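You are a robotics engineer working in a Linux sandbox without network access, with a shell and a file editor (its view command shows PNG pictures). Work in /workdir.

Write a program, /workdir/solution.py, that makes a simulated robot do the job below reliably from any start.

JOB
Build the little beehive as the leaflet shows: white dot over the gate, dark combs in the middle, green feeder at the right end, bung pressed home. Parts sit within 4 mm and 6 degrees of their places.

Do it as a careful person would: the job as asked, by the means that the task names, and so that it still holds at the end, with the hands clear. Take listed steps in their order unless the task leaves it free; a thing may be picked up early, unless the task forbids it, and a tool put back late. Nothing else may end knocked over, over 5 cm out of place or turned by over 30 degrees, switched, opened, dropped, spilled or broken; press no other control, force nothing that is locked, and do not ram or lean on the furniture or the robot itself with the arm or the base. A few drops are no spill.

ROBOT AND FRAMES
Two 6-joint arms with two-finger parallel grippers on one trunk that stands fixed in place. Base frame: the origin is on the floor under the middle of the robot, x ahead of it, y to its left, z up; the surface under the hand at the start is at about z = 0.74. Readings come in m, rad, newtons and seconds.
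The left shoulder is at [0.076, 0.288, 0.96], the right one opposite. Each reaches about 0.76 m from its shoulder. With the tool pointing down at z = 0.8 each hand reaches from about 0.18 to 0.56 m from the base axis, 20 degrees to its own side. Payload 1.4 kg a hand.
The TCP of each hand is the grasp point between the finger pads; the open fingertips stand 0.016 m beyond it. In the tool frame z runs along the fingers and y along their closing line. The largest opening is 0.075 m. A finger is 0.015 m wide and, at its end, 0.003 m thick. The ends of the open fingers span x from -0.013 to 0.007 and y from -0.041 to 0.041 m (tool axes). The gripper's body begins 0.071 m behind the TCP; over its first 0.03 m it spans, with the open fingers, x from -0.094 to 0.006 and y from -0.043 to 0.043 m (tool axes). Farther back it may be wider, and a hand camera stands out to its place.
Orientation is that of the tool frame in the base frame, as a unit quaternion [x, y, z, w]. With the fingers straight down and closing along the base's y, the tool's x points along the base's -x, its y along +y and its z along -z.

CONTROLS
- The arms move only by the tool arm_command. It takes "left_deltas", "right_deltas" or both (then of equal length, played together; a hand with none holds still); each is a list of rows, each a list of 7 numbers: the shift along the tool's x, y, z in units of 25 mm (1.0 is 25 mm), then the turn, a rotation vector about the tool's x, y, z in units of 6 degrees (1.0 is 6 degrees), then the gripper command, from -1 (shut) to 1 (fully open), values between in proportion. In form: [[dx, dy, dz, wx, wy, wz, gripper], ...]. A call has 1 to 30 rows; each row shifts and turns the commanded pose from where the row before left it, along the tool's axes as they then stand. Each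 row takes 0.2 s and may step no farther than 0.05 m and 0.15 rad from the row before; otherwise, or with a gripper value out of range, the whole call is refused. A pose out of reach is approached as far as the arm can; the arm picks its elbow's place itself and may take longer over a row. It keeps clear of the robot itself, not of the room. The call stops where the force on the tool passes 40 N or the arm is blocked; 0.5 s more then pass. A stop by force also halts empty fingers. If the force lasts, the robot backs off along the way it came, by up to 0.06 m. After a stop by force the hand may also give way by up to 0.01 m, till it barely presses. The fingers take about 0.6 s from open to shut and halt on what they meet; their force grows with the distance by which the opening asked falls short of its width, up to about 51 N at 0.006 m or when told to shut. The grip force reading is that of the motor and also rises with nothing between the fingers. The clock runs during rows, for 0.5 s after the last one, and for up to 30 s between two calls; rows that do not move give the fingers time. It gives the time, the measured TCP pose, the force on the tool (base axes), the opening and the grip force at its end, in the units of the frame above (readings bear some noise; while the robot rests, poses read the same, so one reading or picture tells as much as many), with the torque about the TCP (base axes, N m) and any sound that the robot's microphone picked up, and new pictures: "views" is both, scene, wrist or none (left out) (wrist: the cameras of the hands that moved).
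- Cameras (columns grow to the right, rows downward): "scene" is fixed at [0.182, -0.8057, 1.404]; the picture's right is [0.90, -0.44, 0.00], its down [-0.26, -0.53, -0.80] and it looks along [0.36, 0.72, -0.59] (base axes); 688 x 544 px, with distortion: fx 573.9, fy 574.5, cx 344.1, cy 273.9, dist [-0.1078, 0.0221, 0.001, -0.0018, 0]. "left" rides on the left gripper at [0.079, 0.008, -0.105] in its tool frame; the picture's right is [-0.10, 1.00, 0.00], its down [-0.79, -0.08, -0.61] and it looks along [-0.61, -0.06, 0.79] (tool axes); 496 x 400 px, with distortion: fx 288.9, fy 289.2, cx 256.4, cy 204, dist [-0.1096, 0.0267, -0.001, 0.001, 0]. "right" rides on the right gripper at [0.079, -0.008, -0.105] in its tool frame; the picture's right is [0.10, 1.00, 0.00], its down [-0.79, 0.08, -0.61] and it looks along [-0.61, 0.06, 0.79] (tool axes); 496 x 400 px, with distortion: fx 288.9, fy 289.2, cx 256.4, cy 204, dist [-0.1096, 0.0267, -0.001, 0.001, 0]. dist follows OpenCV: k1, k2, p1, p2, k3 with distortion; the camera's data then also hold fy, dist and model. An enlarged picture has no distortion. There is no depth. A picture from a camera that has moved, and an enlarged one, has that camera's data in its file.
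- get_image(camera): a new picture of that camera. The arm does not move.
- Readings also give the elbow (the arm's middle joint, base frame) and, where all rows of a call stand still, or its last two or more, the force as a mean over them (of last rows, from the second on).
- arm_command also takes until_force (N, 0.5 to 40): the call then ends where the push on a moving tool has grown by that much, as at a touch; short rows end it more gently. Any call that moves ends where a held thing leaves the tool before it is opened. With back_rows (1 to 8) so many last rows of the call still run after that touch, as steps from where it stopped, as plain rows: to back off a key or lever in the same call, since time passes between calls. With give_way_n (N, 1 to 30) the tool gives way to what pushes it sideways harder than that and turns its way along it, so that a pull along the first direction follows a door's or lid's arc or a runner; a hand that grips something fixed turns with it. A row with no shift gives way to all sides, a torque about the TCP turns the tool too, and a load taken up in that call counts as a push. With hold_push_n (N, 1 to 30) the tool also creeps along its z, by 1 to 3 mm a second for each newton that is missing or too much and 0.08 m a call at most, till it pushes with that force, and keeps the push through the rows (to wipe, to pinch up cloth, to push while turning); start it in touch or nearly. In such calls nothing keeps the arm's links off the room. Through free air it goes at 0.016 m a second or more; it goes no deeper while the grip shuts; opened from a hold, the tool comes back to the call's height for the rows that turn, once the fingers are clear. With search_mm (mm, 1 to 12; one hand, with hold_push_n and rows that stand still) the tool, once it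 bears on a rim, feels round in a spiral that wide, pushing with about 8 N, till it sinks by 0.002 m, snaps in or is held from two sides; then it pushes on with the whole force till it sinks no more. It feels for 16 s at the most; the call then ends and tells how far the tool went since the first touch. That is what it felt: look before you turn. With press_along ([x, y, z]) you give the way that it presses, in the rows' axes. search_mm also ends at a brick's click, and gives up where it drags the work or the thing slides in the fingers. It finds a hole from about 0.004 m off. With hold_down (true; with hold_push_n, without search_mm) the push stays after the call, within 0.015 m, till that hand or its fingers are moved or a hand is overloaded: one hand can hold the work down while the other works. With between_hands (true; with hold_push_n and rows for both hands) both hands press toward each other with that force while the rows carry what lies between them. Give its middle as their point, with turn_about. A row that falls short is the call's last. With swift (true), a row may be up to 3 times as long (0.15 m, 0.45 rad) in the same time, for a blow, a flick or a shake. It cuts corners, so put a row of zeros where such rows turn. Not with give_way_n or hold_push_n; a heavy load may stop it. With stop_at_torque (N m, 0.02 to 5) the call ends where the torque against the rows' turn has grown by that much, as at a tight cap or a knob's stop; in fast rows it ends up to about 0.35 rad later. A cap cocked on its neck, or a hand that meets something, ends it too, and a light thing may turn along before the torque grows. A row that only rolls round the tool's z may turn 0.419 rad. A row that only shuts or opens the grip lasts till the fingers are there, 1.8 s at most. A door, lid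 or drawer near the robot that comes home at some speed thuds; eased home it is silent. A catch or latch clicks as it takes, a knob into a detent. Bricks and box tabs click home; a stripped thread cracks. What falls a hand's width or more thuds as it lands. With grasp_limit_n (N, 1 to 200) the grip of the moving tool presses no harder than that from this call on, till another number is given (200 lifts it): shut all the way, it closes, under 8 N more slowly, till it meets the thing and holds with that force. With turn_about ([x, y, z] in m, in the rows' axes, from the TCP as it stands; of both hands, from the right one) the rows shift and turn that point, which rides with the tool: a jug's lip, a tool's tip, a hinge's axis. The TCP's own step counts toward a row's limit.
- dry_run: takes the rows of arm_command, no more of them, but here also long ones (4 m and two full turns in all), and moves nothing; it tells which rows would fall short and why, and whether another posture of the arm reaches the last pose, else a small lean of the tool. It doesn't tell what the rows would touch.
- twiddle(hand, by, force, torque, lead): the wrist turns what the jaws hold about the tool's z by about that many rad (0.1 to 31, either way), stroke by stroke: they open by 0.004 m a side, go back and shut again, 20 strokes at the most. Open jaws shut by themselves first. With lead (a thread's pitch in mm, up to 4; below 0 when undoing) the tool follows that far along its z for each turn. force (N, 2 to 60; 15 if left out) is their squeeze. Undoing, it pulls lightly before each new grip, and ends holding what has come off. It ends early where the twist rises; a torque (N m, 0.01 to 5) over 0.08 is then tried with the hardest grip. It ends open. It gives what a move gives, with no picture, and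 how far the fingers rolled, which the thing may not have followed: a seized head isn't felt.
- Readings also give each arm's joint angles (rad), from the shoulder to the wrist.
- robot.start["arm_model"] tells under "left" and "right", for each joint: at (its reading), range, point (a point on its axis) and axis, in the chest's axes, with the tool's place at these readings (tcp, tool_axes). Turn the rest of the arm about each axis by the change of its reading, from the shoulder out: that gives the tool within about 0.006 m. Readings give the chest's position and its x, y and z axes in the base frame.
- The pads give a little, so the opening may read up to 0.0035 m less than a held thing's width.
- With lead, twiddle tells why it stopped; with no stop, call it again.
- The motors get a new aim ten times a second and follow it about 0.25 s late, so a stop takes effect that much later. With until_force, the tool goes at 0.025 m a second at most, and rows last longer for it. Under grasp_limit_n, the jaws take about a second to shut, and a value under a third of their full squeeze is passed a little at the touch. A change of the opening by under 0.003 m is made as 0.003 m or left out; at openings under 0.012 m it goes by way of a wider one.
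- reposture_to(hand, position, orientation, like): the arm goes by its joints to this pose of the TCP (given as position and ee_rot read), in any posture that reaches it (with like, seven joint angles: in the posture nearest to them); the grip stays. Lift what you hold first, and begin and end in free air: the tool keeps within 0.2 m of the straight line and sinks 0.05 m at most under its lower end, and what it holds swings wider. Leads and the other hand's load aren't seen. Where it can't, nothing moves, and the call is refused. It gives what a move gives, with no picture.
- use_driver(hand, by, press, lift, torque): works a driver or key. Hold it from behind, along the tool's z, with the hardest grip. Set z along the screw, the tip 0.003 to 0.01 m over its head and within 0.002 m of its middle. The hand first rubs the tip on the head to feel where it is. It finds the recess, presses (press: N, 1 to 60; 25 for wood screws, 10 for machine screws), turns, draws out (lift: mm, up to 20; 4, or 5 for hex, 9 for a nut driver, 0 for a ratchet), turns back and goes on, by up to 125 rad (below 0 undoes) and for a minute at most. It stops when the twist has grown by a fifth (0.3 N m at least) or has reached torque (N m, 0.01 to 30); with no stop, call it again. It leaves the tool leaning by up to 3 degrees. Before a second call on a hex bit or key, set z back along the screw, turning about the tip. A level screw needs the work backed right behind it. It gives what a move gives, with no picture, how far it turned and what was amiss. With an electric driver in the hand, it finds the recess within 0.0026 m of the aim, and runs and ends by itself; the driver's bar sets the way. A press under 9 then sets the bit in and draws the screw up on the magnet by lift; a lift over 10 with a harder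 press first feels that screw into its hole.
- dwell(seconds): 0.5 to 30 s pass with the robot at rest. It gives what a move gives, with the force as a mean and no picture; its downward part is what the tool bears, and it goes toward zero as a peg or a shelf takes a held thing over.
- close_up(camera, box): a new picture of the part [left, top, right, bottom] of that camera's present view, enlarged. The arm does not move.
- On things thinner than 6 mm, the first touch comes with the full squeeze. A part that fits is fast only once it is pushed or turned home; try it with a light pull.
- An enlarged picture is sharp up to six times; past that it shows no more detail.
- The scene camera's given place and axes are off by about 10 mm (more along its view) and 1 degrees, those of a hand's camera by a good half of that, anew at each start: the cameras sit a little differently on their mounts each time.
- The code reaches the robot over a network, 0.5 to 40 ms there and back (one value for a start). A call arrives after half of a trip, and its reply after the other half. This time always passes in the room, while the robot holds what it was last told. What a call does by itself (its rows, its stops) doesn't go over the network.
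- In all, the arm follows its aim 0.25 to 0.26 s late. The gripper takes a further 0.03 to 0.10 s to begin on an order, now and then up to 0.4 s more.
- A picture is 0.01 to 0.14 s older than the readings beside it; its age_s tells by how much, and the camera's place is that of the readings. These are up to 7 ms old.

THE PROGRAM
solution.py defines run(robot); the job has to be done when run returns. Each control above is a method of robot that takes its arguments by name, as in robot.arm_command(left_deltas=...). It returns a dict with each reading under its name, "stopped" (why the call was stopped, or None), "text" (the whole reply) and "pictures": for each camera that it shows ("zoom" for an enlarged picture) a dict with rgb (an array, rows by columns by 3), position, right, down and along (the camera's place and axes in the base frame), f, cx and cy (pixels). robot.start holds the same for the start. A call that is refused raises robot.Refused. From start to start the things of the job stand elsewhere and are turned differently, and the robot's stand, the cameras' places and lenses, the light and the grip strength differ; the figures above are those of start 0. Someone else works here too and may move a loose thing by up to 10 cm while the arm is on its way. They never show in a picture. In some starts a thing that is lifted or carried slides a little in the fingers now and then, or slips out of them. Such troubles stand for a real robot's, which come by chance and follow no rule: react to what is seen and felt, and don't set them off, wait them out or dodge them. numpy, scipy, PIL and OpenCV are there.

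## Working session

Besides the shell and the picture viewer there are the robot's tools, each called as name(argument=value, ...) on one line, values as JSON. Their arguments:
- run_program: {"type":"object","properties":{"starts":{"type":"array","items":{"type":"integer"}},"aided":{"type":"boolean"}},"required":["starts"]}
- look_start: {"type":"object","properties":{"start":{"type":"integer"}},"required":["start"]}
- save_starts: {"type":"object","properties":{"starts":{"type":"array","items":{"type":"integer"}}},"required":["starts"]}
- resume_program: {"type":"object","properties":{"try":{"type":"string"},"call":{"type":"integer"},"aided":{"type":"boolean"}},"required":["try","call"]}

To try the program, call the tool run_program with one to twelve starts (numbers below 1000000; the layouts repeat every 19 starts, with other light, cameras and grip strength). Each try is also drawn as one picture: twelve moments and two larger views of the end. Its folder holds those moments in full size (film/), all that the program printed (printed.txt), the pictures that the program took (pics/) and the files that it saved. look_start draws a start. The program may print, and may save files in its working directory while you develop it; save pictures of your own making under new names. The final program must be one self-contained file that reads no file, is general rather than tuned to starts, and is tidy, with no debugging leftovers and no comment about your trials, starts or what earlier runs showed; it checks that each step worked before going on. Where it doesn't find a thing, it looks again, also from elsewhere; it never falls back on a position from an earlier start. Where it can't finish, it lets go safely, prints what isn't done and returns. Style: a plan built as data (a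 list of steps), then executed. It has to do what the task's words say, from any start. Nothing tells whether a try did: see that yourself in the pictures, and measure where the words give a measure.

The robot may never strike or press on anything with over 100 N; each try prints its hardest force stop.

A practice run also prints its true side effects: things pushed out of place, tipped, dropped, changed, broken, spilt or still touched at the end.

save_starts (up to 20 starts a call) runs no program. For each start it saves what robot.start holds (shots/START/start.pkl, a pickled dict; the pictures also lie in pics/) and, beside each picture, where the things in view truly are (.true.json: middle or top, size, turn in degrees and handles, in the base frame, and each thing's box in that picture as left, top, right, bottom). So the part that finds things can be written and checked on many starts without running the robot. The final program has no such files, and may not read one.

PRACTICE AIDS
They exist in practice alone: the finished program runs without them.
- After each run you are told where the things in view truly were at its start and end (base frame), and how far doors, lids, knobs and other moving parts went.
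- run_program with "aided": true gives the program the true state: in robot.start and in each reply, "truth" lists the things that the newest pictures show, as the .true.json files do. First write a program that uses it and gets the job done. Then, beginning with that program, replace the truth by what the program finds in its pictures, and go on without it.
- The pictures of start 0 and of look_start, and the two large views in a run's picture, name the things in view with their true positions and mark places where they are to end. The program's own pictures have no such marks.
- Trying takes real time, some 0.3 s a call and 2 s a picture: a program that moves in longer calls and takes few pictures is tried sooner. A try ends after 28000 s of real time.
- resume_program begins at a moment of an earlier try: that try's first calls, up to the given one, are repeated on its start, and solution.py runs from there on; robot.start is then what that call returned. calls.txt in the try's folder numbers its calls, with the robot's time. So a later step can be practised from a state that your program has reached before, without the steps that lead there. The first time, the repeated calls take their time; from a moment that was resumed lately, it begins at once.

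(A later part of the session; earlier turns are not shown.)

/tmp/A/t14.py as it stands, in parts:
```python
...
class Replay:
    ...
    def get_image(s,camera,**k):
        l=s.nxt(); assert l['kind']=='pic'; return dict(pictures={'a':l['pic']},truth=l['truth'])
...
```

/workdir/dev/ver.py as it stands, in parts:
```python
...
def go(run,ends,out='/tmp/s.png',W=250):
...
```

```bash
cd /workdir/dev; cat s4_arm.py; cat stub.py probe.py lg.sh
```

```text
from s3_see import *  #dev
import itertools

# ---------------------------------------------------------------- arms

OPEN = 0.075
CHOICES = np.array(list(itertools.product((0.0, 1.0), repeat=6)))
STIFFNESS = np.array([80.0, 80, 80, 10, 10, 10])
FLEX = 0.16  # how far the links give under a load, as a share of what the motors give
MASSES = ((1.4, 2), (1.2, 3), (0.4, 4), (0.9, 6))  # of each link, and how many joints bear it
LANDING = np.array([0.0010, 0.0025, 0.0025, 0.0022, 0.002, 0.002])  # how exactly each joint can be moved
MOST_URGE = np.array([0.008, 0.018, 0.018, 0.03, 0.03, 0.03])


class Mishap(Exception):
    """Something did not go as expected; the step is looked at anew."""


class Astray(Mishap):
    def __init__(self, part):
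        super().__init__(f"the {part.name} is not where it was")
        self.part = part


def read_pose(reading, side):
    return pose(reading[side + "_position"], Rotation.from_quat(reading[side + "_ee_rot"]).as_matrix())


def camera_pose(picture):
    axes = np.c_[picture["right"], picture["down"], picture["along"]]
    return pose(picture["position"], Rotation.from_matrix(axes).as_matrix())


def miss_of(T, goal):
    """The shift and turn, in the room's axes, that would take a pose to the goal."""
    return np.r_[goal[:3, 3] - T[:3, 3], rotvec(goal[:3, :3] @ T[:3, :3].T)]


class Servo:
    """Learns by how much the aims of an arm's joints must lead them, and where the commanded pose really is.

    State: per joint a bias, a dry friction, a friction that grows with the torque and a passing error;
    then the shift and turn of the commanded pose, and the weight in the hand.
    """
    PASSING, OFFSET, LOAD = slice(18, 24), slice(24, 30), 30

    def __init__(self, side, q):
        self.side = side
        self.x = np.r_[0, 2, -3, 0, 0, 0, 5, 6, 12, 8, 10.5, 11, 0, 140, 40, 60, 80, 0, np.zeros(13)] / 1000
        self.P = np.diag(np.r_[1.5, [4] * 5, 1.5, 3, 3, 3, 2, 2, 0, [35] * 4, 0, np.zeros(13)] ** 2) / 1e6
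        self.command = fk(side, q)
        self.restart(q)

    def forget(self, where, sigma):
        self.x[where] = self.P[where] = self.P[:, where] = 0.0
        self.P[where, where] = np.diag(np.square(sigma)) if np.ndim(sigma) else sigma ** 2

    def restart(self, q):
        """The commanded pose has been set to the measured one: the less exactly, the farther off it was."""
        length, angle = gap(self.command, fk(self.side, q))
        self.forget(self.OFFSET, [0.0015 + 0.15 * length] * 3 + [0.004 + 0.25 * angle] * 3)
        self.command, self.sense = fk(self.side, q), np.zeros(6)
        self.pivot = pose(self.command[:3, 3])

    def bear(self, weight):
        self.forget(self.LOAD, 0.25 * weight)
        self.x[self.LOAD] = weight

    def offset(self):
        return self.pivot @ nudge(self.x[self.OFFSET]) @ inv(self.pivot)

    def aim(self):
        return ik(self.side, self.offset() @ self.command)[0]

    def step(self, aim):
        """The next step of the commanded pose towards this aim, and whether it gets there."""
        before, goal = self.command, inv(self.offset()) @ fk(self.side, aim)
        length, angle = gap(before, goal)
        parts = int(max(length / 0.048, angle / 0.145)) + 1
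        self.command = goal if parts == 1 else blend(before, goal, 1 / parts)
        return twist(before, self.command), parts == 1

    def terms(self, q, lever):
        """The lead per unit of each state; `lever` is the lead per newton in the hand."""
        T, points, axes = chain(self.side, q)
        middles = [*(points[1:4] + points[2:5]) / 2, apply(T, (-0.044, 0, -0.1))]
        torque = sum(9.81 * mass * np.cross(axes, middle - points)[:, 2] * (np.arange(6) < joints)
                     for middle, (mass, joints) in zip(middles, MASSES))
        strain = np.abs(torque / STIFFNESS + self.x[self.LOAD] * lever)
        return np.c_[np.eye(6), np.diag(self.sense), np.diag(self.sense * strain), np.eye(6), np.zeros((6, 6)), lever]

    def pass_by(self, change):
        keep = np.ones(len(self.x))
        keep[self.PASSING] = np.exp(-np.abs(change) / 0.15 - np.linalg.norm(change) / 1.0)
        self.x, self.P = self.x * keep, self.P * keep * keep[:, None] + np.diag((1 - keep ** 2) * 0.003 ** 2)

    def urge(self, more):
        """Leads joints that stuck by that much more."""
        self.x[self.PASSING] = np.clip(self.x[self.PASSING] + more, -MOST_URGE, MOST_URGE)
        self.P[self.PASSING, self.PASSING] += np.diag(more ** 2)

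    def learn(self, aim, q, lever, moved, free):
        """Learns from where an aim has brought the joints; a great surprise in `free` air is put down to the commanded pose."""
        H = self.terms(q, lever)
        surprise, J = (aim - q - H @ self.x)[moved], jacobian(self.side, aim)
        back = np.linalg.solve(J.T @ J + 1e-5 * np.eye(6), J.T)
        H[:, self.OFFSET] = -back @ adjoint(inv(pose(fk(self.side, aim)[:3, 3])) @ self.pivot)
        H, loose = H[moved], 0.0007 * back[moved, :3]
        noise = loose @ loose.T + 0.0022 ** 2 * np.eye(len(H))
        self.nis = free * surprise @ np.linalg.solve(H @ self.P @ H.T + noise, surprise)  #dev
        if free and surprise @ np.linalg.solve(H @ self.P @ H.T + noise, surprise) > 100:
            self.P[self.OFFSET, self.OFFSET] += spread(10, 2)
        S = H @ self.P @ H.T + noise
        S += np.diag(np.maximum(surprise ** 2 / 4 - np.diag(S), 0))
        K = np.linalg.solve(S, H @ self.P).T
        self.x, self.P = self.x + K @ surprise, self.P - K @ S @ K.T


class Arm(Body):
    """A hand at its true pose; it learns how far its readings are off."""

    def __init__(self, side, robot, belief, on_reply):
        mount = inv(read_pose(robot.start, side)) @ camera_pose(robot.start["pictures"][side])
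        super().__init__(side, palm_shape())
        self.side, self.robot, self.belief, self.on_reply = side, robot, belief, on_reply
        self.error = np.zeros(18)  # joint offsets; shift and tilt of the shoulder; a passing error of the hand
        self.camera = Body(side + " camera", None, mount, self)
        self.fingers = [Body("finger", finger_shape(sign), None, self) for sign in (-1, 1)]
        self.limbs = [Body("limb", link_shape(*size)) for size in LIMBS]
        self.q, self.held = joints_of(side, robot.start[side + "_joint angles"]), None
        self.servo, self.flex, self.sagged = Servo(side, self.q), np.zeros(6), False
        usual = ik(side, pose(shoulder(side) + [0.35, 0, -0.1], tool_axes(0)))[0]
        mix = np.eye(18)
        mix[6:9, :6] = -jacobian(side, usual)[:3]
        sigma = np.r_[0.008, 0.012, 0.012, 0.055, 0.035, 0.05, [0.004] * 3, [0.007] * 3, [0.001] * 3, [0.003] * 3]
        self.unknown = mix @ np.diag(sigma ** 2) @ mix.T
        belief.reset(self, self.unknown)
        self.read(robot.start)
        self.opening = self.gap
        self.calibrate(View(robot.start["pictures"][side], self.camera))

    def calibrate(self, view):
        """Finds how the camera really sits on the hand from where it shows the fingers."""
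        given, cov, tried = self.camera.local, spread((5, 5, 9), 0.45), []
        for shift in itertools.product((-0.006, 0, 0.006), (-0.007, 0, 0.007), (-0.012, 0, 0.012)):
            self.camera.local = given @ pose(shift)
            share, count, _ = Fit([view], self.fingers, self.fingers, [self.camera], cov).run(56).quality()
            tried.append((share * count / (count + 20), self.camera.local[:3, 3]))
        self.camera.local = pose(max(tried, key=lambda each: each[0])[1], given[:3, :3])
        self.belief.reset(self.camera, cov)
        self.belief.absorb(self.belief.fit([view], self.fingers, self.fingers, 12))
        self.belief.fade(self.camera, np.ones(6), spread(0.4, 0.05))
        self.camera.shape = camera_shape(given, self.camera.local)

    def base(self):
        at = pose(shoulder(self.side))
        return at @ nudge(self.error[6:12]) @ inv(at)

    def pose_at(self, q):
        return self.base() @ fk(self.side, q + self.error[:6] + self.flex) @ nudge(self.error[12:])

    def joints_for(self, T):
        return ik(self.side, inv(self.base()) @ T @ inv(nudge(self.error[12:])), self.error[:6] + self.flex)

    def joints_at(self, q):
        """Points on the joints from the shoulder to the wrist."""
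        return apply(self.base(), chain(self.side, q + self.error[:6])[1][..., 1:5, :])

    def link(self):
        turn = np.kron(np.eye(2), self.local[:3, :3].T)
        return np.hstack([turn @ jacobian(self.side, self.q + self.error[:6]),
                          adjoint(inv(self.local) @ pose(shoulder(self.side))), np.eye(6)])

    def correct(self, change, found):
        self.error = self.error + change
        if found is not None:
            self.error[12:] = 0
            self.error[12:] = twist(self.pose_at(self.q), found)
        self.local = self.pose_at(self.q)

    def read(self, reading):
        side, before = self.side, self.q
        q = joints_of(side, reading[side + "_joint angles"])
        weight = np.array([7.0, 7, 7, 1, 1, 1])
        J, miss = jacobian(side, q) * weight[:, None], miss_of(fk(side, q), read_pose(reading, side)) * weight
        self.q = q + np.linalg.solve(J.T @ J + np.eye(6), J.T @ miss)
        self.gap = reading[side + "_finger_gap"]
        moved = np.linalg.norm(self.q - before)
        if moved > 0.002:
            self.servo.pass_by(self.q - before)
            keep = math.exp(-moved / 0.6)
            self.error[12:] *= keep
            self.unsettle((1 - keep ** 2) * spread(1.0, 0.2) + spread(0.2, 0.04), keep)
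        self.flex = -FLEX * self.effort(self.q, self.servo.x[Servo.LOAD] * UP)
        self.local = self.pose_at(self.q)
        for finger, sign in zip(self.fingers, (-1, 1)):
            finger.local = pose((0, sign * self.gap / 2, 0))
        points, across = self.joints_at(self.q), rz(self.q[0])[:, 1]
        for limb, a, b in zip(self.limbs, points, points[1:]):
            limb.local = pose(a, np.c_[np.cross(across, unit(b - a)), across, unit(b - a)])

    def effort(self, q, force):
        """How far the aim must lead each joint to put a force on what the hand holds."""
        T, points, axes = chain(self.side, q + self.error[:6])
        middle = T[:3, 3] if self.held is None else apply(T @ self.held.local, self.held.shape.centre)
        return np.cross(axes, middle - points) @ force / STIFFNESS

    def bodies(self):
        return [self, self.camera] + self.fingers + self.limbs

    def unsettle(self, cov, keep=1.0):
        """Adds to the doubt about where the hand is just now."""
        full = np.zeros((18, 18))
        full[12:, 12:] = cov
        self.belief.fade(self, np.r_[np.ones(12), np.full(6, keep)], full)

    def send(self, aims):
        """Plays joint aims as rows. An arm that sags far under its load counts as blocked in a call's last row; that is no mishap."""
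        fingers = np.clip(2 * self.opening / OPEN - 1, -1, 1)
        while aims:
            rows = []
            while aims and len(rows) < 30:
                step, there = self.servo.step(aims[0])
                rows.append(np.r_[step[:3] / 0.025, step[3:] / math.radians(6), fingers].tolist())
                aims = aims[1:] if there else aims
            reply = self.robot.arm_command(**{self.side + "_deltas": rows})
            self.on_reply(reply)
            stop = reply["stopped"] or ""
            self.sagged = f"row {len(rows)} " in stop and "blocked;" in stop
            if stop or "out of reach" in reply["text"]:
                self.servo.restart(self.q)
            if stop and not self.sagged:
                raise Mishap(stop)

    def led(self, q, push=0.0):
        """The aim that brings the joints to these readings, and then presses down with so many newtons."""
        lever = self.effort(q, UP)
        return np.clip(q + self.servo.terms(q, lever) @ self.servo.x - push * lever, LOW + 0.012, HIGH - 0.012)

    def learn(self, aim, sense, free=False):
        """Learns from the joints that were drawn to where they are, in this sense, by this aim."""
        if min(aim[2], self.q[2]) > BEND + 0.2 and not self.sagged:
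            self.servo.sense = sense
            self.servo.learn(aim, self.q, self.effort(self.q, UP), sense != 0, free)
            self.servo.nis > 30 and getattr(self.robot, 'say', print)('NIS', self.side, round(self.servo.nis))  #dev
            self.servo.sense = np.zeros(6)

    def arrive(self, aims, q):
        """Plays aims that lead to these joint readings, waits, and takes the strain off; tells the aim at rest."""
        self.servo.sense = np.zeros(6)
        rest = self.led(q)
        self.send(aims + [aims[-1], aims[-1], (aims[-1] + rest) / 2, rest])
        return rest

    def ahead_of(self, path, push=0.0):
        """The aims for a path of joint readings, ahead of each joint by its friction."""
        aims = []
        for q, last in zip(path, [self.q, *path]):
            self.servo.sense = np.clip(self.servo.sense + (q - last) / 0.002, -1, 1)
            aims.append(self.led(q, push))
        return aims

    def follow(self, path, learn=True, free=True):
        """Goes through joint readings, one a row."""
        aims = self.ahead_of(path)
        sense = np.trunc(1.1 * self.servo.sense) * (np.abs(path - self.q).max(0) > 0.004)
        self.arrive(aims, path[-1])
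        if learn:
            self.learn(aims[-1], sense, free)

    def glide(self, goal, step=0.012, learn=True):
        """Goes straight to a pose."""
        length, angle = gap(self.T, goal)
        n = int(max(length, angle / 3) / step) + 2
        q, margin = self.joints_for(np.array([blend(self.T, goal, (k + 1) / n) for k in range(n)]))
        if margin.min() < -0.06:
            raise Mishap("out of reach")
        self.follow(q, learn, free=False)

    def motions(self, offset):
        """How each joint moves a pose that rides on the hand."""
        J = jacobian(self.side, self.q + self.error[:6])
        J[:3] += np.cross(J[3:].T, self.T[:3, :3] @ offset[:3, 3]).T
        return J

    def settle(self, goal, within, offset=np.eye(4), tries=8, hover=0.0):
        """Brings a pose that rides on the hand to the goal, moving no more joints than is worth it.

        With `hover` it stays that far above, on the arc along which the shoulder alone will dip it to the goal.
        """
        within = np.r_[np.array(within[:3]) / 1000, np.radians(within[3:])]
        axes = np.kron(np.eye(2), rz(-yaw_of(goal)) if goal[2, 2] > 0.9 else rz(-self.q[0] + self.q[5])) / within[:, None]
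        more = np.zeros(6)
        if self.joints_for(shifted(goal, hover * UP) @ inv(offset))[1] < -0.03:
            raise Mishap("out of reach")
        for left in range(tries, -1, -1):
            J, before, shear = self.motions(offset), self.q, np.eye(6)
            if hover:
                shear[:, 2] = np.where(np.arange(6) == 2, 1.0, -J[:, 1] / J[2, 1])
            miss = axes @ (shear @ miss_of(self.T @ offset, goal) + np.r_[hover * UP, 0, 0, 0])
            if np.abs(miss).max() < 1 or not left:
                return np.abs(miss).max()
            A = (axes @ shear @ J) * CHOICES[:, None]
            steps = np.linalg.solve(A.transpose(0, 2, 1) @ A + 400 * np.eye(6), (miss @ A)[..., None])
            cost = ((miss - (A @ steps)[..., 0]) ** 2).sum(1) + ((A * LANDING) ** 2).sum((1, 2)) + 0.02 * CHOICES.sum(1)
            step = np.clip(steps[1 + cost[1:].argmin(), :, 0], -0.1, 0.1)
            sense = self.servo.sense = np.sign(np.round(step, 6))
            aim = self.led(before + step)
            rest = self.arrive([(aim + self.servo.aim()) / 2, aim], before + step)
            moved = self.q - before
            slid = (np.abs(moved) > 0.004) & (moved * sense <= 0)
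            stuck = (moved * sense < 0.3 * np.abs(step)) & ~slid
            self.learn(np.where(slid, rest, aim), np.where(slid, np.sign(moved), sense * ~stuck))
            more = stuck * np.minimum(0.5 * (np.abs(step) + more) + 1.3 * LANDING, MOST_URGE / 2)
            self.servo.urge(more * sense)

    def ease_to(self, aim, step=0.025, back=False):
        last = self.servo.aim()
        way = list(np.linspace(last, aim, int(np.abs(aim - last).max() / step) + 3)[1:]) + [aim]
        self.send(way + (way[::-1] + [last] if back else []))

    def dip(self, q, offset, depth):
        """Lowers a pose that rides on the hand by the shoulder alone; friction holds the other joints."""
        self.servo.sense = np.eye(6)[1]
        self.ease_to(self.led(q - depth / self.motions(offset)[2, 1] * self.servo.sense), 0.015)

    def stir(self, T, offset):
        """Presses down lightly while a pose that rides on the hand circles round this one and twists to and fro."""
        t = np.linspace(0, 2 * math.pi, 21)
        sizes = np.minimum(np.minimum(t, t[::-1]), 1.0)[:, None] * (0.0055, 0.0055, 0, 0.045)
        way = [T @ flat(*each) @ inv(offset) for each in sizes * np.c_[np.cos(2 * t), np.sin(2 * t), t, np.sin(3 * t)]]
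        aims = self.ahead_of(self.joints_for(np.array(way))[0], 2.2)
        self.send(aims + [aims[-1]] * 2)

    def press(self, force, q):
        """Presses down on what the hand bears on at these joint readings."""
        self.servo.sense = np.clip(-force * self.effort(q, UP) / 0.004, -1, 1)
        self.ease_to(self.led(q, force * (1 + FLEX)))

    def push(self, force, q):
        """Presses like that for a moment only."""
        self.servo.sense = np.clip(-force * self.effort(q, UP) / 0.004, -1, 1)
        aim = self.led(q, force * (1 + FLEX))
        self.ease_to(aim, max(0.04, np.abs(aim - self.servo.aim()).max() / 9), back=True)

    def relax(self, q, weight=0.0):
        """Rests at these joint readings."""
        self.servo.sense = np.zeros(6)
        self.servo.bear(weight)
        self.ease_to(self.led(q), 0.04)

    def grip(self, opening):
        self.opening = opening
        self.send([self.servo.aim()] * 3)
import sys; sys.path.insert(0,'/workdir/dev')
from lab import *
def run(robot):
    go(robot)
import numpy as np
def run(robot):
    np.set_printoptions(precision=4,suppress=True,linewidth=200)
    s=robot.start
    for k in ('left_position','left_ee_rot','left_finger_gap','left_wrist_force'): print(k,s.get(k))
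    r=robot.get_image(camera='left')
    for t in r['truth']:
        if t['name'] in('cork bung','crown board','hive box'): print({k:v for k,v in t.items() if k not in('box','boxes','handles')})
#!/bin/bash
# usage: lg.sh run [from] [to]  -- short log
f=$(ls -d /workdir/runs/$1* | head -1)/log.txt
awk -v a=${2:-0} -v b=${3:-99999} '{n=substr($1,2)+0; if(n>=a && n<=b) print}' $f | grep -v "^\[[0-9 s]*\]   o" | grep -v "candidate\|tried\|sides\|best of\|^ \[\|] frames\| down \| pressed \| gap \|REPLY .'stop" | cut -c1-150
```

```bash
cd /workdir; cat > solution.py <<'E'
import numpy as np
def run(robot):
    np.set_printoptions(precision=4,suppress=True,linewidth=200)
    s=robot.start
    for k in ('right_position','right_ee_rot','right_finger_gap','right_wrist_force','right_elbow'): print(k,s.get(k))
    r=robot.get_image(camera='scene')
    for t in r['truth']:
        if t['name'] in('frame rack','hive roof'): print({k:v for k,v in t.items() if k not in('box','boxes','handles')})
E
ls runs/059_start5100; cat dev/lab.py | head -120
```

```text
calls.txt
film
film.png
pics
printed.txt
solution.py
# development harness
from s8_job import *
from dv import overlay, wire
import pickle, time, traceback
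np.set_printoptions(precision=1,suppress=True,linewidth=200)
MM=np.array([1e3,1e3,1e3,57.3,57.3,57.3])
NM={'hive floor':'floor','hive box':'box','crown board':'crown board','hive roof':'roof','cork bung':'bung','entrance gate':'gate','gate block':'gate block','frame rack':'rack','foundation frame':'foundation','comb frame':'comb','frame feeder':'feeder','leaflet':'leaflet'}
def fm(T): return f'({T[0,3]*1000:.0f},{T[1,3]*1000:.0f},{T[2,3]*1000:.0f},{math.degrees(yaw_of(T)):.0f})'
def show(part,r):
    if r is None: return 'NONE'
    k=part.kind; o=''
    def gr(h,g): return f"{h[0]}{math.degrees(math.acos(-k.G[g][2,2])):.0f}{'s' if k.slide[g] else ''}{np.round(k.G[g][:2,3]*1e3).astype(int)}"
    for m in r:
        if m[0]=='take': o+=gr(m[1],m[2])+(f'~{math.degrees(m[3]):.0f}' if m[3] else '')
        if m[0]=='put': o+='>'+fm(m[1])
        if m[0]=='pass': o+='='+fm(m[1])+gr(m[2],m[3])
    return o
class Tap:
    """records all calls"""
    def __init__(s,robot): s.r=robot; s.start=robot.start; s.Refused=robot.Refused; s.log=[]; s.n=0; s.truth={}; s.time=0; s.spent=0
    def __getattr__(s,name):
        def f(**k):
            t=time.time(); r=getattr(s.r,name)(**k); s.n+=1; s.time=r.get('time_s',s.time); s.spent+=time.time()-t
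            s.log.append((name,k,{a:b for a,b in r.items() if a!='pictures'}))
            odd={a:b for a,b in r.items() if not a.startswith(('left','right','chest','time','truth','text','pictures','taken')) and 'times;' not in a and not a.startswith('stop') and b}
            if odd: s.say('REPLY',odd)
            if r.get('truth'): s.truth=r['truth']
            return r
        return f
class Lab(Builder):
    short=False
    def __init__(s,robot):
        s.f=open('log.txt','w'); s.n=0; s.t0=time.time(); s.tap=Tap(robot); s.tap.say=s.say; super().__init__(s.tap,leaflet_steps())
    def say(s,*a): print(f'[{s.tap.n} {s.tap.time:.0f}s {time.time()-s.t0:.0f}]',*a,file=s.f,flush=True)
    def note(s,tag,*w):
        if tag=='fit':
            F,views,rated,bad=w
            s.snaps=getattr(s,'snaps',[])+[(s.n+k,v.camera.T,v.camera.name,v.f,v.c,v.dist,[(p.name,p.T) for p in s.parts+s.robot_bodies()]) for k,v in enumerate(views)]
            for v in views: cv2.imwrite(f'r{s.n:03d}.jpg',v.rgb[...,::-1],[1,95]); cv2.imwrite(f'o{s.n:03d}.jpg',overlay(v,F.edges)[...,::-1]); s.n+=1
            moved=[f'{b.name[:4]}{twist(st,b.local)*MM}' for b,st in zip(F.free,F.start) if gap(st,b.local)[0]>.002 or gap(st,b.local)[1]>.025]
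            s.say(f'  o{s.n-len(views)}',' '.join(f'{p.name[:3]}:{q:.1f}/{n}/{l:.1f}' for p,(q,n,l) in rated.items() if n>=10 and (l<.45 or isinstance(p.parent,Arm))),*moved,'BAD' if bad else '',*[p.name for p in bad])
        elif tag=='calibrated':
            s.say('FOUND',s.report(s.tap.start.get('truth',[])),'scene',twist(camera_pose(s.tap.start['pictures']['scene']),s.scene.T)*MM)
            if s.short: raise SystemError
        elif tag in('candidate','tried'): s.say(tag,w[0].name,fm(w[0].T),*[f'{x:.2f}' for x in w[1:]])
        elif tag=='route': s.say('ROUTE',w[0].name,fm(w[0].T),show(*w),f'{s.planner.last:.1f}')
        elif len(w)>2 and isinstance(w[-1],Part):
            s.say(tag,*[x*MM if np.shape(x)==(6,) else x for x in w[:-2]],'| err',s.err(*w[-2:]))
        else: s.say(tag,*[x*MM if isinstance(x,np.ndarray) and x.shape==(6,) else x for x in w])
    def true(s,p):
        c=apply(p.T,p.shape.centre); T=[t for t in s.tap.truth if NM.get(t['name'])==p.name]
        return min(T,key=lambda t:np.linalg.norm(t['centre']-c)) if T else None
    def err(s,p,o):
        a,b=s.true(p),s.true(o)
        if not a or not b: return ''
        d=(apply(p.T,p.shape.centre)-apply(o.T,o.shape.centre))-(np.array(a['centre'])-b['centre'])
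        return f"{d@o.T[:3,:3]*1e3} t{a['tilt']}"
    def keep(s):
        d={k:v for k,v in s.__dict__.items() if k not in('f','tap','robot','t0','last','n')}; d['snaps']=[]
        for a in s.arms.values(): a.robot=a.on_reply=None
        pickle.dump(d,open(f'state{s.tap.n}.pkl','wb'))
        for a in s.arms.values(): a.robot,a.on_reply=s.tap,s.on_reply
    @classmethod
    def restore(cls,robot,path):
        s=cls.__new__(cls); s.__dict__.update(pickle.load(open(path,'rb'))); s.f=open('log.txt','w'); s.n=0; s.t0=time.time(); s.robot=s.tap=Tap(robot); s.tap.say=s.say; s.tap.n=int(path.split('state')[-1][:-4])
        for a in s.arms.values(): a.robot,a.on_reply=s.tap,s.on_reply
        for a in s.arms.values(): a.servo.restart(a.q)
        s.kinds=make_kinds(); s.planner.shunned={}; s.planner.daring=False
        for h,a in s.arms.items():
            a.shape=palm_shape(); a.camera.shape=a.camera.shape or camera_shape(pose((.0795,SIDE[h]*.008,-.1046),a.camera.local[:3,:3]),a.camera.local)
        for p in s.parts+s.lost:
            p.kind=s.kinds[p.name]; p.shape=p.kind.shape
            for k,v in Part(p.name,p.kind,p.T).__dict__.items(): p.__dict__.setdefault(k,v)
        for old,new in zip(s.steps[::-1],leaflet_steps()[::-1]):
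            old.__dict__.update({k:v for k,v in new.__dict__.items() if k not in('part','rounds','failures','accepted','tries','aim_off') or k not in old.__dict__})
        return s
    def from_truth(s):
        for arm in s.arms.values(): s.park(arm)
        v=View(s.picture('scene'),s.scene); T=list(s.tap.truth); have={t['name'] for t in T}; T+=[t for t in s.tap.start['truth'] if t['name'] not in have]
        s.say([t['name'] for t in T])
        for t in sorted(T,key=lambda t:t['name'] not in('frame rack','gate block')):
            if t['name'] in NM:
                n=NM[t['name']]; s.add(n,flat(*t['centre'][:2],t['foot_top_z'][0],math.radians(t['yaw'])),FLAT,s.part('rack') if n in('comb','foundation','feeder') else s.part('gate block') if n=='gate' else None)
        if not any(p.name=='leaflet' for p in s.parts):
            c=Colours(v,s.robot_bodies()).candidates(s.kinds['leaflet'].shape,pose((0,0,.74)),1,np.array([.85,.05]),(.25,.4)); s.add('leaflet',c[0][1],FLAT*400)
        s.say([p.name for p in s.parts]); s.fit([v]); s.planner.map_table()
    def report(s,truth):
        o=''
        for p in s.parts:
            T=[t for t in truth if NM.get(t['name'])==p.name]
            if T and p.name!='leaflet':
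                c=apply(p.T,p.shape.centre); t=min(T,key=lambda t:np.linalg.norm(t['centre']-c))
                o+=f" {p.name[:3]} {np.linalg.norm(c-t['centre'])*1e3:.0f},{math.degrees(wrap(yaw_of(p.T)-math.radians(t['yaw']),2*math.pi/p.kind.turns)):.0f}"+(f'[{p.sureness:.0f}]' if p.sureness<1e9 else '')
        return o+' LOST '*bool(s.lost)+' '.join(p.name for p in s.lost)
    def save(s):
        s.say('robot calls took',round(s.tap.spent)); pickle.dump((s.tap.start,[(n,k,{a:b for a,b in r.items() if a!='pictures'}) for n,k,r in s.tap.log]),open('log.pkl','wb')); pickle.dump(s.snaps,open('snaps.pkl','wb'))
def go(robot,state=None,cls=None):
    cls=cls or Lab
    c=cls.restore(robot,state) if state else cls(robot)
    try:
        c.build(); c.finish(); c.say('END',[s.name for s in c.steps if not c.done(s)])
    except Exception: c.say(traceback.format_exc())
    finally: c.save()
```

resume_program(try="059_start5100", call=432, aided=true)

```text
start 5100: the program ran to its end; ended at 839 s after 1 calls; force stops 0; side effects: hv rack is still touched; hv roof is still touched; hv roof does not stay where it was left; picture: runs/060_start5100/film.png
truly, at the start (base frame, m): hive floor middle [0.664, 0.054, 0.758], turned -88.0 degrees; entrance gate middle [0.48, 0.104, 0.765], turned -88.0 degrees; hive box middle [0.737, 0.383, 0.795], turned 59.0 degrees; foundation frame middle [0.526, -0.189, 0.797], turned -93.0 degrees; foundation frame middle [0.52, -0.312, 0.797], turned -93.0 degrees; comb frame middle [0.524, -0.23, 0.797], turned -93.0 degrees; comb frame middle [0.516, -0.394, 0.797], turned -93.0 degrees; foundation frame middle [0.518, -0.353, 0.797], turned -93.0 degrees; frame feeder middle [0.522, -0.271, 0.797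], turned -93.0 degrees; crown board middle [0.528, 0.34, 0.752], turned -90.0 degrees; hive roof middle [0.785, -0.306, 0.785], turned 175.0 degrees; cork bung middle [0.478, -0.085, 0.755], turned 69.0 degrees; gate block middle [0.48, 0.104, 0.748], turned -88.0 degrees; frame rack middle [0.521, -0.292, 0.789], turned -93.0 degrees
truly, at the end (base frame, m): hive floor middle [0.62, -0.02, 0.758], turned -45.0 degrees; entrance gate middle [0.572, -0.067, 0.778], turned -45.0 degrees; hive box middle [0.632, -0.007, 0.813], turned -44.0 degrees; foundation frame middle [0.669, -0.042, 0.817], turned -44.0 degrees; foundation frame middle [0.596, 0.029, 0.817], turned -45.0 degrees; comb frame middle [0.644, -0.018, 0.817], turned -45.0 degrees; comb frame middle [0.621, 0.005, 0.817], turned -44.0 degrees; foundation frame middle [0.571, 0.053, 0.817], turned -45.0 degrees; frame feeder middle [0.693, -0.065, 0.817], turned -45.0 degrees; crown board middle [0.631, -0.007, 0.88], turned 136.0 degrees; hive roof middle [0.766, -0.307, 0.828], turned 175.0 degrees; cork bung middle [0.631, -0.007, 0.893], turned 90.0 degrees; frame rack middle [0.51, -0.291, 0.789], turned -91.0 degrees; leaflet middle [0.987, 0.028, 0.873], turned -93.0 degrees; gate block middle [0.479, 0.104, 0.748], turned -88.0 degrees
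right_position [0.7344, -0.309, 0.8863]
right_ee_rot [0.044, 0.83, -0.004, 0.556]
right_finger_gap 0.0219
right_wrist_force [2.1, 0.0, -1.2]
right_elbow [0.2949, -0.3011, 1.113]
{'name': 'hive roof', 'centre': [0.766, -0.307, 0.828], 'size': [0.261, 0.171, 0.09], 'yaw': 175.0, 'tilt': 6, 'foot_top_z': [0.77, 0.886]}
{'name': 'frame rack', 'centre': [0.51, -0.291, 0.789], 'size': [0.266, 0.14, 0.098], 'yaw': -91.0, 'tilt': 0, 'foot_top_z': [0.74, 0.838]}
```

resume_program(try="059_start5100", call=433, aided=true)

```text
start 5100: the program ran to its end; ended at 850 s after 1 calls; force stops 0; side effects: hv roof is still touched; picture: runs/061_start5100/film.png
truly, at the start (base frame, m): hive floor middle [0.664, 0.054, 0.758], turned -88.0 degrees; entrance gate middle [0.48, 0.104, 0.765], turned -88.0 degrees; hive box middle [0.737, 0.383, 0.795], turned 59.0 degrees; foundation frame middle [0.526, -0.189, 0.797], turned -93.0 degrees; foundation frame middle [0.52, -0.312, 0.797], turned -93.0 degrees; comb frame middle [0.524, -0.23, 0.797], turned -93.0 degrees; comb frame middle [0.516, -0.394, 0.797], turned -93.0 degrees; foundation frame middle [0.518, -0.353, 0.797], turned -93.0 degrees; frame feeder middle [0.522, -0.271, 0.797], turned -93.0 degrees; crown board middle [0.528, 0.34, 0.752], turned -90.0 degrees; hive roof middle [0.785, -0.306, 0.785], turned 175.0 degrees; cork bung middle [0.478, -0.085, 0.755], turned 69.0 degrees; gate block middle [0.48, 0.104, 0.748], turned -88.0 degrees; frame rack middle [0.521, -0.292, 0.789], turned -93.0 degrees
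truly, at the end (base frame, m): hive floor middle [0.62, -0.02, 0.758], turned -45.0 degrees; hive box middle [0.632, -0.007, 0.813], turned -44.0 degrees; crown board middle [0.631, -0.007, 0.88], turned 136.0 degrees; hive roof middle [0.573, -0.172, 0.969], turned -150.0 degrees; cork bung middle [0.631, -0.007, 0.893], turned 90.0 degrees; frame rack middle [0.492, -0.292, 0.789], turned -92.0 degrees; gate block middle [0.479, 0.104, 0.748], turned -88.0 degrees
right_position [0.5383, -0.1879, 1.0242]
right_ee_rot [-0.208, 0.783, 0.163, 0.563]
right_finger_gap 0.0219
right_wrist_force [5.8, 0.3, -3.8]
right_elbow [0.1079, -0.2951, 1.222]
{'name': 'hive roof', 'centre': [0.573, -0.172, 0.969], 'size': [0.261, 0.171, 0.09], 'yaw': -150.0, 'tilt': 1, 'foot_top_z': [0.921, 1.017]}
{'name': 'frame rack', 'centre': [0.492, -0.292, 0.789], 'size': [0.266, 0.14, 0.098], 'yaw': -92.0, 'tilt': 0, 'foot_top_z': [0.74, 0.838]}
```

```bash
cd /workdir; cp solution.py dev/probe2.py; cp dev/cand4.py solution.py
```

```text
(no output)
```

```bash
cd /workdir; cmp solution.py dev/cand4.py && echo same
```

```text
same
```

run_program(starts=[5110,5111,5112,5113,5114,5115,5116,5117,5118,5119])

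```text
start 5110: the program ran to its end; ended at 825 s after 437 calls; force stops 0; side effects: none; picture: runs/062_start5110/film.png
truly, at the start (base frame, m): hive floor middle [0.647, -0.008, 0.758], turned 167.0 degrees; entrance gate middle [0.433, -0.015, 0.765], turned -98.0 degrees; hive box middle [0.755, 0.321, 0.795], turned -175.0 degrees; foundation frame middle [0.446, -0.207, 0.797], turned -90.0 degrees; foundation frame middle [0.447, -0.33, 0.797], turned -90.0 degrees; comb frame middle [0.446, -0.248, 0.797], turned -90.0 degrees; comb frame middle [0.447, -0.412, 0.797], turned -90.0 degrees; foundation frame middle [0.447, -0.371, 0.797], turned -90.0 degrees; frame feeder middle [0.446, -0.289, 0.797], turned -90.0 degrees; crown board middle [0.504, 0.35, 0.752], turned -84.0 degrees; hive roof middle [0.642, -0.39, 0.785], turned -85.0 degrees; cork bung middle [0.42, -0.118, 0.755], turned 88.0 degrees; gate block middle [0.433, -0.015, 0.748], turned -98.0 degrees; frame rack middle [0.446, -0.31, 0.789], turned -90.0 degrees
truly, at the end (base frame, m): hive floor middle [0.609, -0.072, 0.758], turned 147.0 degrees; hive box middle [0.599, -0.087, 0.813], turned 147.0 degrees; crown board middle [0.599, -0.088, 0.88], turned -33.0 degrees; hive roof middle [0.601, -0.087, 0.901], turned -34.0 degrees; frame rack middle [0.449, -0.31, 0.789], turned -90.0 degrees; gate block middle [0.433, -0.015, 0.748], turned -98.0 degrees
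The beehive is built.

start 5111: the program ran to its end; ended at 859 s after 440 calls; force stops 0; side effects: none; picture: runs/062_start5111/film.png
truly, at the start (base frame, m): hive floor middle [0.608, 0.014, 0.758], turned -86.0 degrees; entrance gate middle [0.429, 0.048, 0.765], turned -120.0 degrees; hive box middle [0.709, 0.323, 0.795], turned -7.0 degrees; foundation frame middle [0.411, -0.193, 0.797], turned -92.0 degrees; foundation frame middle [0.407, -0.316, 0.797], turned -92.0 degrees; comb frame middle [0.409, -0.234, 0.797], turned -92.0 degrees; comb frame middle [0.404, -0.398, 0.797], turned -92.0 degrees; foundation frame middle [0.405, -0.357, 0.797], turned -92.0 degrees; frame feeder middle [0.408, -0.275, 0.797], turned -92.0 degrees; crown board middle [0.431, 0.3, 0.752], turned -94.0 degrees; hive roof middle [0.608, -0.347, 0.785], turned -82.0 degrees; cork bung middle [0.41, -0.062, 0.755], turned -102.0 degrees; gate block middle [0.429, 0.048, 0.748], turned -120.0 degrees; frame rack middle [0.407, -0.295, 0.789], turned -92.0 degrees
truly, at the end (base frame, m): hive floor middle [0.572, -0.022, 0.758], turned -99.0 degrees; entrance gate middle [0.506, -0.011, 0.778], turned -99.0 degrees; hive box middle [0.589, -0.024, 0.813], turned -100.0 degrees; crown board middle [0.589, -0.024, 0.88], turned -99.0 degrees; hive roof middle [0.588, -0.024, 0.901], turned 81.0 degrees; frame rack middle [0.411, -0.295, 0.789], turned -91.0 degrees; gate block middle [0.429, 0.049, 0.748], turned -120.0 degrees
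The beehive is built.

start 5112: the program ran to its end; ended at 919 s after 470 calls; force stops 0; side effects: none; picture: runs/062_start5112/film.png
truly, at the start (base frame, m): hive floor middle [0.567, -0.016, 0.758], turned 9.0 degrees; entrance gate middle [0.359, 0.118, 0.765], turned -87.0 degrees; hive box middle [0.586, 0.338, 0.795], turned 88.0 degrees; foundation frame middle [0.362, -0.202, 0.797], turned -88.0 degrees; foundation frame middle [0.366, -0.325, 0.797], turned -88.0 degrees; comb frame middle [0.363, -0.243, 0.797], turned -88.0 degrees; comb frame middle [0.369, -0.407, 0.797], turned -88.0 degrees; foundation frame middle [0.368, -0.366, 0.797], turned -88.0 degrees; frame feeder middle [0.365, -0.284, 0.797], turned -88.0 degrees; crown board middle [0.396, 0.323, 0.752], turned -88.0 degrees; hive roof middle [0.582, -0.344, 0.785], turned -79.0 degrees; cork bung middle [0.353, -0.035, 0.755], turned 42.0 degrees; frame rack middle [0.365, -0.305, 0.789], turned -88.0 degrees; gate block middle [0.359, 0.118, 0.748], turned -87.0 degrees
truly, at the end (base frame, m): hive floor middle [0.51, 0.028, 0.758], turned 93.0 degrees; hive box middle [0.493, 0.027, 0.813], turned 92.0 degrees; crown board middle [0.491, 0.027, 0.88], turned -88.0 degrees; hive roof middle [0.492, 0.028, 0.901], turned 93.0 degrees; cork bung middle [0.491, 0.027, 0.893], turned -3.0 degrees; gate block middle [0.359, 0.117, 0.748], turned -87.0 degrees; frame rack middle [0.369, -0.305, 0.789], turned -88.0 degrees
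The beehive is built.

start 5113: the program ran to its end; ended at 1001 s after 503 calls; force stops 0; side effects: none; picture: runs/062_start5113/film.png
truly, at the start (base frame, m): hive floor middle [0.616, 0.058, 0.758], turned -80.0 degrees; entrance gate middle [0.412, 0.152, 0.765], turned -94.0 degrees; hive box middle [0.712, 0.446, 0.795], turned -137.0 degrees; foundation frame middle [0.404, -0.167, 0.797], turned -91.0 degrees; foundation frame middle [0.402, -0.29, 0.797], turned -91.0 degrees; comb frame middle [0.404, -0.208, 0.797], turned -91.0 degrees; comb frame middle [0.401, -0.372, 0.797], turned -91.0 degrees; foundation frame middle [0.402, -0.331, 0.797], turned -91.0 degrees; frame feeder middle [0.403, -0.249, 0.797], turned -91.0 degrees; crown board middle [0.47, 0.355, 0.752], turned -98.0 degrees; hive roof middle [0.619, -0.283, 0.785], turned -94.0 degrees; cork bung middle [0.368, -0.006, 0.755], turned -134.0 degrees; gate block middle [0.412, 0.152, 0.748], turned -94.0 degrees; frame rack middle [0.403, -0.27, 0.789], turned -91.0 degrees
truly, at the end (base frame, m): hive floor middle [0.557, 0.022, 0.758], turned 162.0 degrees; hive box middle [0.552, 0.006, 0.813], turned 163.0 degrees; crown board middle [0.553, 0.005, 0.88], turned 162.0 degrees; hive roof middle [0.553, 0.006, 0.901], turned 162.0 degrees; cork bung middle [0.553, 0.005, 0.893], turned -154.0 degrees; frame rack middle [0.406, -0.27, 0.789], turned -90.0 degrees; gate block middle [0.414, 0.152, 0.748], turned -94.0 degrees
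The beehive is built.

start 5114: the program ran to its end; ended at 987 s after 499 calls; force stops 0; side effects: none; picture: runs/062_start5114/film.png
truly, at the start (base frame, m): hive floor middle [0.652, 0.007, 0.758], turned -95.0 degrees; entrance gate middle [0.479, 0.104, 0.765], turned -86.0 degrees; hive box middle [0.699, 0.39, 0.795], turned 89.0 degrees; foundation frame middle [0.451, -0.131, 0.797], turned -90.0 degrees; foundation frame middle [0.45, -0.254, 0.797], turned -90.0 degrees; comb frame middle [0.45, -0.172, 0.797], turned -90.0 degrees; comb frame middle [0.449, -0.336, 0.797], turned -90.0 degrees; foundation frame middle [0.449, -0.295, 0.797], turned -90.0 degrees; frame feeder middle [0.45, -0.213, 0.797], turned -90.0 degrees; crown board middle [0.505, 0.386, 0.752], turned -103.0 degrees; hive roof middle [0.819, -0.305, 0.785], turned -2.0 degrees; cork bung middle [0.402, -0.002, 0.755], turned -118.0 degrees; gate block middle [0.479, 0.104, 0.748], turned -86.0 degrees; frame rack middle [0.45, -0.233, 0.789], turned -90.0 degrees
truly, at the end (base frame, m): hive floor middle [0.608, -0.038, 0.758], turned 130.0 degrees; hive box middle [0.595, -0.05, 0.813], turned 129.0 degrees; hive roof middle [0.597, -0.05, 0.901], turned 129.0 degrees; frame rack middle [0.452, -0.233, 0.789], turned -90.0 degrees; gate block middle [0.479, 0.104, 0.748], turned -86.0 degrees
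The beehive is built.

start 5115: the program ran to its end; ended at 929 s after 498 calls; force stops 0; side effects: none; picture: runs/062_start5115/film.png
truly, at the start (base frame, m): hive floor middle [0.67, 0.003, 0.758], turned 98.0 degrees; entrance gate middle [0.472, 0.191, 0.765], turned -118.0 degrees; hive box middle [0.7, 0.332, 0.795], turned 70.0 degrees; foundation frame middle [0.462, -0.134, 0.797], turned -93.0 degrees; foundation frame middle [0.455, -0.257, 0.797], turned -93.0 degrees; comb frame middle [0.46, -0.175, 0.797], turned -93.0 degrees; comb frame middle [0.451, -0.339, 0.797], turned -93.0 degrees; foundation frame middle [0.453, -0.298, 0.797], turned -93.0 degrees; frame feeder middle [0.458, -0.216, 0.797], turned -93.0 degrees; crown board middle [0.471, 0.385, 0.752], turned -80.0 degrees; hive roof middle [0.702, -0.339, 0.785], turned 90.0 degrees; cork bung middle [0.437, -0.005, 0.755], turned 174.0 degrees; gate block middle [0.472, 0.191, 0.748], turned -118.0 degrees; frame rack middle [0.457, -0.236, 0.789], turned -93.0 degrees
truly, at the end (base frame, m): hive floor middle [0.574, 0.04, 0.758], turned 127.0 degrees; hive box middle [0.56, 0.029, 0.813], turned 127.0 degrees; hive roof middle [0.56, 0.03, 0.901], turned -53.0 degrees; gate block middle [0.472, 0.191, 0.748], turned -118.0 degrees; frame rack middle [0.459, -0.236, 0.789], turned -93.0 degrees
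The beehive is built.

start 5116: the program ran to its end; ended at 869 s after 453 calls; force stops 0; side effects: none; picture: runs/062_start5116/film.png
truly, at the start (base frame, m): hive floor middle [0.615, 0.051, 0.758], turned -88.0 degrees; entrance gate middle [0.426, 0.059, 0.765], turned -83.0 degrees; hive box middle [0.61, 0.371, 0.795], turned -83.0 degrees; foundation frame middle [0.422, -0.15, 0.797], turned -96.0 degrees; foundation frame middle [0.409, -0.272, 0.797], turned -96.0 degrees; comb frame middle [0.418, -0.191, 0.797], turned -96.0 degrees; comb frame middle [0.4, -0.354, 0.797], turned -96.0 degrees; foundation frame middle [0.405, -0.313, 0.797], turned -96.0 degrees; frame feeder middle [0.413, -0.232, 0.797], turned -96.0 degrees; crown board middle [0.415, 0.339, 0.752], turned -94.0 degrees; hive roof middle [0.657, -0.375, 0.785], turned 124.0 degrees; cork bung middle [0.431, -0.026, 0.755], turned -151.0 degrees; frame rack middle [0.411, -0.252, 0.789], turned -96.0 degrees; gate block middle [0.426, 0.059, 0.748], turned -83.0 degrees
truly, at the end (base frame, m): hive floor middle [0.58, 0.028, 0.758], turned -75.0 degrees; entrance gate middle [0.516, 0.01, 0.778], turned -74.0 degrees; hive box middle [0.597, 0.032, 0.813], turned -75.0 degrees; hive roof middle [0.597, 0.033, 0.901], turned -75.0 degrees; frame rack middle [0.416, -0.253, 0.789], turned -96.0 degrees; gate block middle [0.425, 0.059, 0.748], turned -83.0 degrees
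The beehive is built.

start 5117: the program ran to its end; ended at 892 s after 454 calls; force stops 0; side effects: none; picture: runs/062_start5117/film.png
truly, at the start (base frame, m): hive floor middle [0.616, 0.041, 0.758], turned -83.0 degrees; entrance gate middle [0.446, 0.116, 0.765], turned -87.0 degrees; hive box middle [0.707, 0.457, 0.795], turned 13.0 degrees; foundation frame middle [0.403, -0.159, 0.797], turned -90.0 degrees; foundation frame middle [0.403, -0.282, 0.797], turned -90.0 degrees; comb frame middle [0.403, -0.2, 0.797], turned -90.0 degrees; comb frame middle [0.403, -0.364, 0.797], turned -90.0 degrees; foundation frame middle [0.403, -0.323, 0.797], turned -90.0 degrees; frame feeder middle [0.403, -0.241, 0.797], turned -90.0 degrees; crown board middle [0.462, 0.406, 0.752], turned -82.0 degrees; hive roof middle [0.6, -0.269, 0.785], turned -79.0 degrees; cork bung middle [0.42, -0.023, 0.755], turned -63.0 degrees; frame rack middle [0.403, -0.262, 0.789], turned -90.0 degrees; gate block middle [0.446, 0.116, 0.748], turned -87.0 degrees
truly, at the end (base frame, m): hive floor middle [0.607, 0.04, 0.758], turned -76.0 degrees; entrance gate middle [0.541, 0.024, 0.778], turned -76.0 degrees; hive box middle [0.624, 0.044, 0.813], turned -77.0 degrees; hive roof middle [0.626, 0.046, 0.901], turned -77.0 degrees; gate block middle [0.444, 0.116, 0.748], turned -87.0 degrees
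The beehive is built.

start 5118: the program ran to its end; ended at 945 s after 509 calls; force stops 0; side effects: none; picture: runs/062_start5118/film.png
truly, at the start (base frame, m): hive floor middle [0.58, 0.208, 0.758], turned -84.0 degrees; entrance gate middle [0.378, 0.235, 0.765], turned -93.0 degrees; hive box middle [0.669, 0.513, 0.795], turned -94.0 degrees; foundation frame middle [0.433, -0.017, 0.797], turned -87.0 degrees; foundation frame middle [0.439, -0.139, 0.797], turned -87.0 degrees; comb frame middle [0.435, -0.058, 0.797], turned -87.0 degrees; comb frame middle [0.444, -0.221, 0.797], turned -87.0 degrees; foundation frame middle [0.442, -0.18, 0.797], turned -87.0 degrees; frame feeder middle [0.437, -0.099, 0.797], turned -87.0 degrees; crown board middle [0.464, 0.574, 0.752], turned -107.0 degrees; hive roof middle [0.654, -0.13, 0.785], turned 103.0 degrees; cork bung middle [0.391, 0.064, 0.755], turned 34.0 degrees; gate block middle [0.378, 0.235, 0.748], turned -93.0 degrees; frame rack middle [0.438, -0.119, 0.789], turned -87.0 degrees
truly, at the end (base frame, m): hive floor middle [0.551, 0.219, 0.758], turned -74.0 degrees; entrance gate middle [0.486, 0.201, 0.778], turned 106.0 degrees; hive box middle [0.567, 0.224, 0.813], turned -74.0 degrees; hive roof middle [0.566, 0.225, 0.901], turned 105.0 degrees; gate block middle [0.379, 0.235, 0.748], turned -93.0 degrees
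The beehive is built.

start 5119: the program ran to its end; ended at 1287 s after 582 calls; force stops 0; side effects: none; picture: runs/062_start5119/film.png
truly, at the start (base frame, m): hive floor middle [0.664, 0.054, 0.758], turned -88.0 degrees; entrance gate middle [0.48, 0.104, 0.765], turned -88.0 degrees; hive box middle [0.737, 0.383, 0.795], turned 59.0 degrees; foundation frame middle [0.526, -0.189, 0.797], turned -93.0 degrees; foundation frame middle [0.52, -0.312, 0.797], turned -93.0 degrees; comb frame middle [0.524, -0.23, 0.797], turned -93.0 degrees; comb frame middle [0.516, -0.394, 0.797], turned -93.0 degrees; foundation frame middle [0.518, -0.353, 0.797], turned -93.0 degrees; frame feeder middle [0.522, -0.271, 0.797], turned -93.0 degrees; crown board middle [0.528, 0.34, 0.752], turned -90.0 degrees; hive roof middle [0.785, -0.306, 0.785], turned 175.0 degrees; cork bung middle [0.478, -0.085, 0.755], turned 69.0 degrees; gate block middle [0.48, 0.104, 0.748], turned -88.0 degrees; frame rack middle [0.521, -0.292, 0.789], turned -93.0 degrees
truly, at the end (base frame, m): hive floor middle [0.619, -0.026, 0.758], turned -43.0 degrees; entrance gate middle [0.573, -0.075, 0.778], turned 137.0 degrees; hive box middle [0.631, -0.013, 0.813], turned -43.0 degrees; hive roof middle [0.63, -0.011, 0.901], turned -43.0 degrees; frame rack middle [0.522, -0.292, 0.789], turned -93.0 degrees
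The beehive is built.
```

```bash
cd /workdir/dev; export OMP_NUM_THREADS=1 OPENBLAS_NUM_THREADS=1; python3 -c "
import ver
ver.go('062',{5110:(.599,-.087,147),5111:(.589,-.024,-99.5),5112:(.493,.027,92.5),5113:(.552,.006,162.5),5114:(.595,-.05,129.5),5115:(.56,.029,127),5116:(.597,.032,-75),5117:(.624,.044,-76.5),5118:(.567,.224,-74),5119:(.631,-.013,-43)})
"
```

```text
(no output)
```

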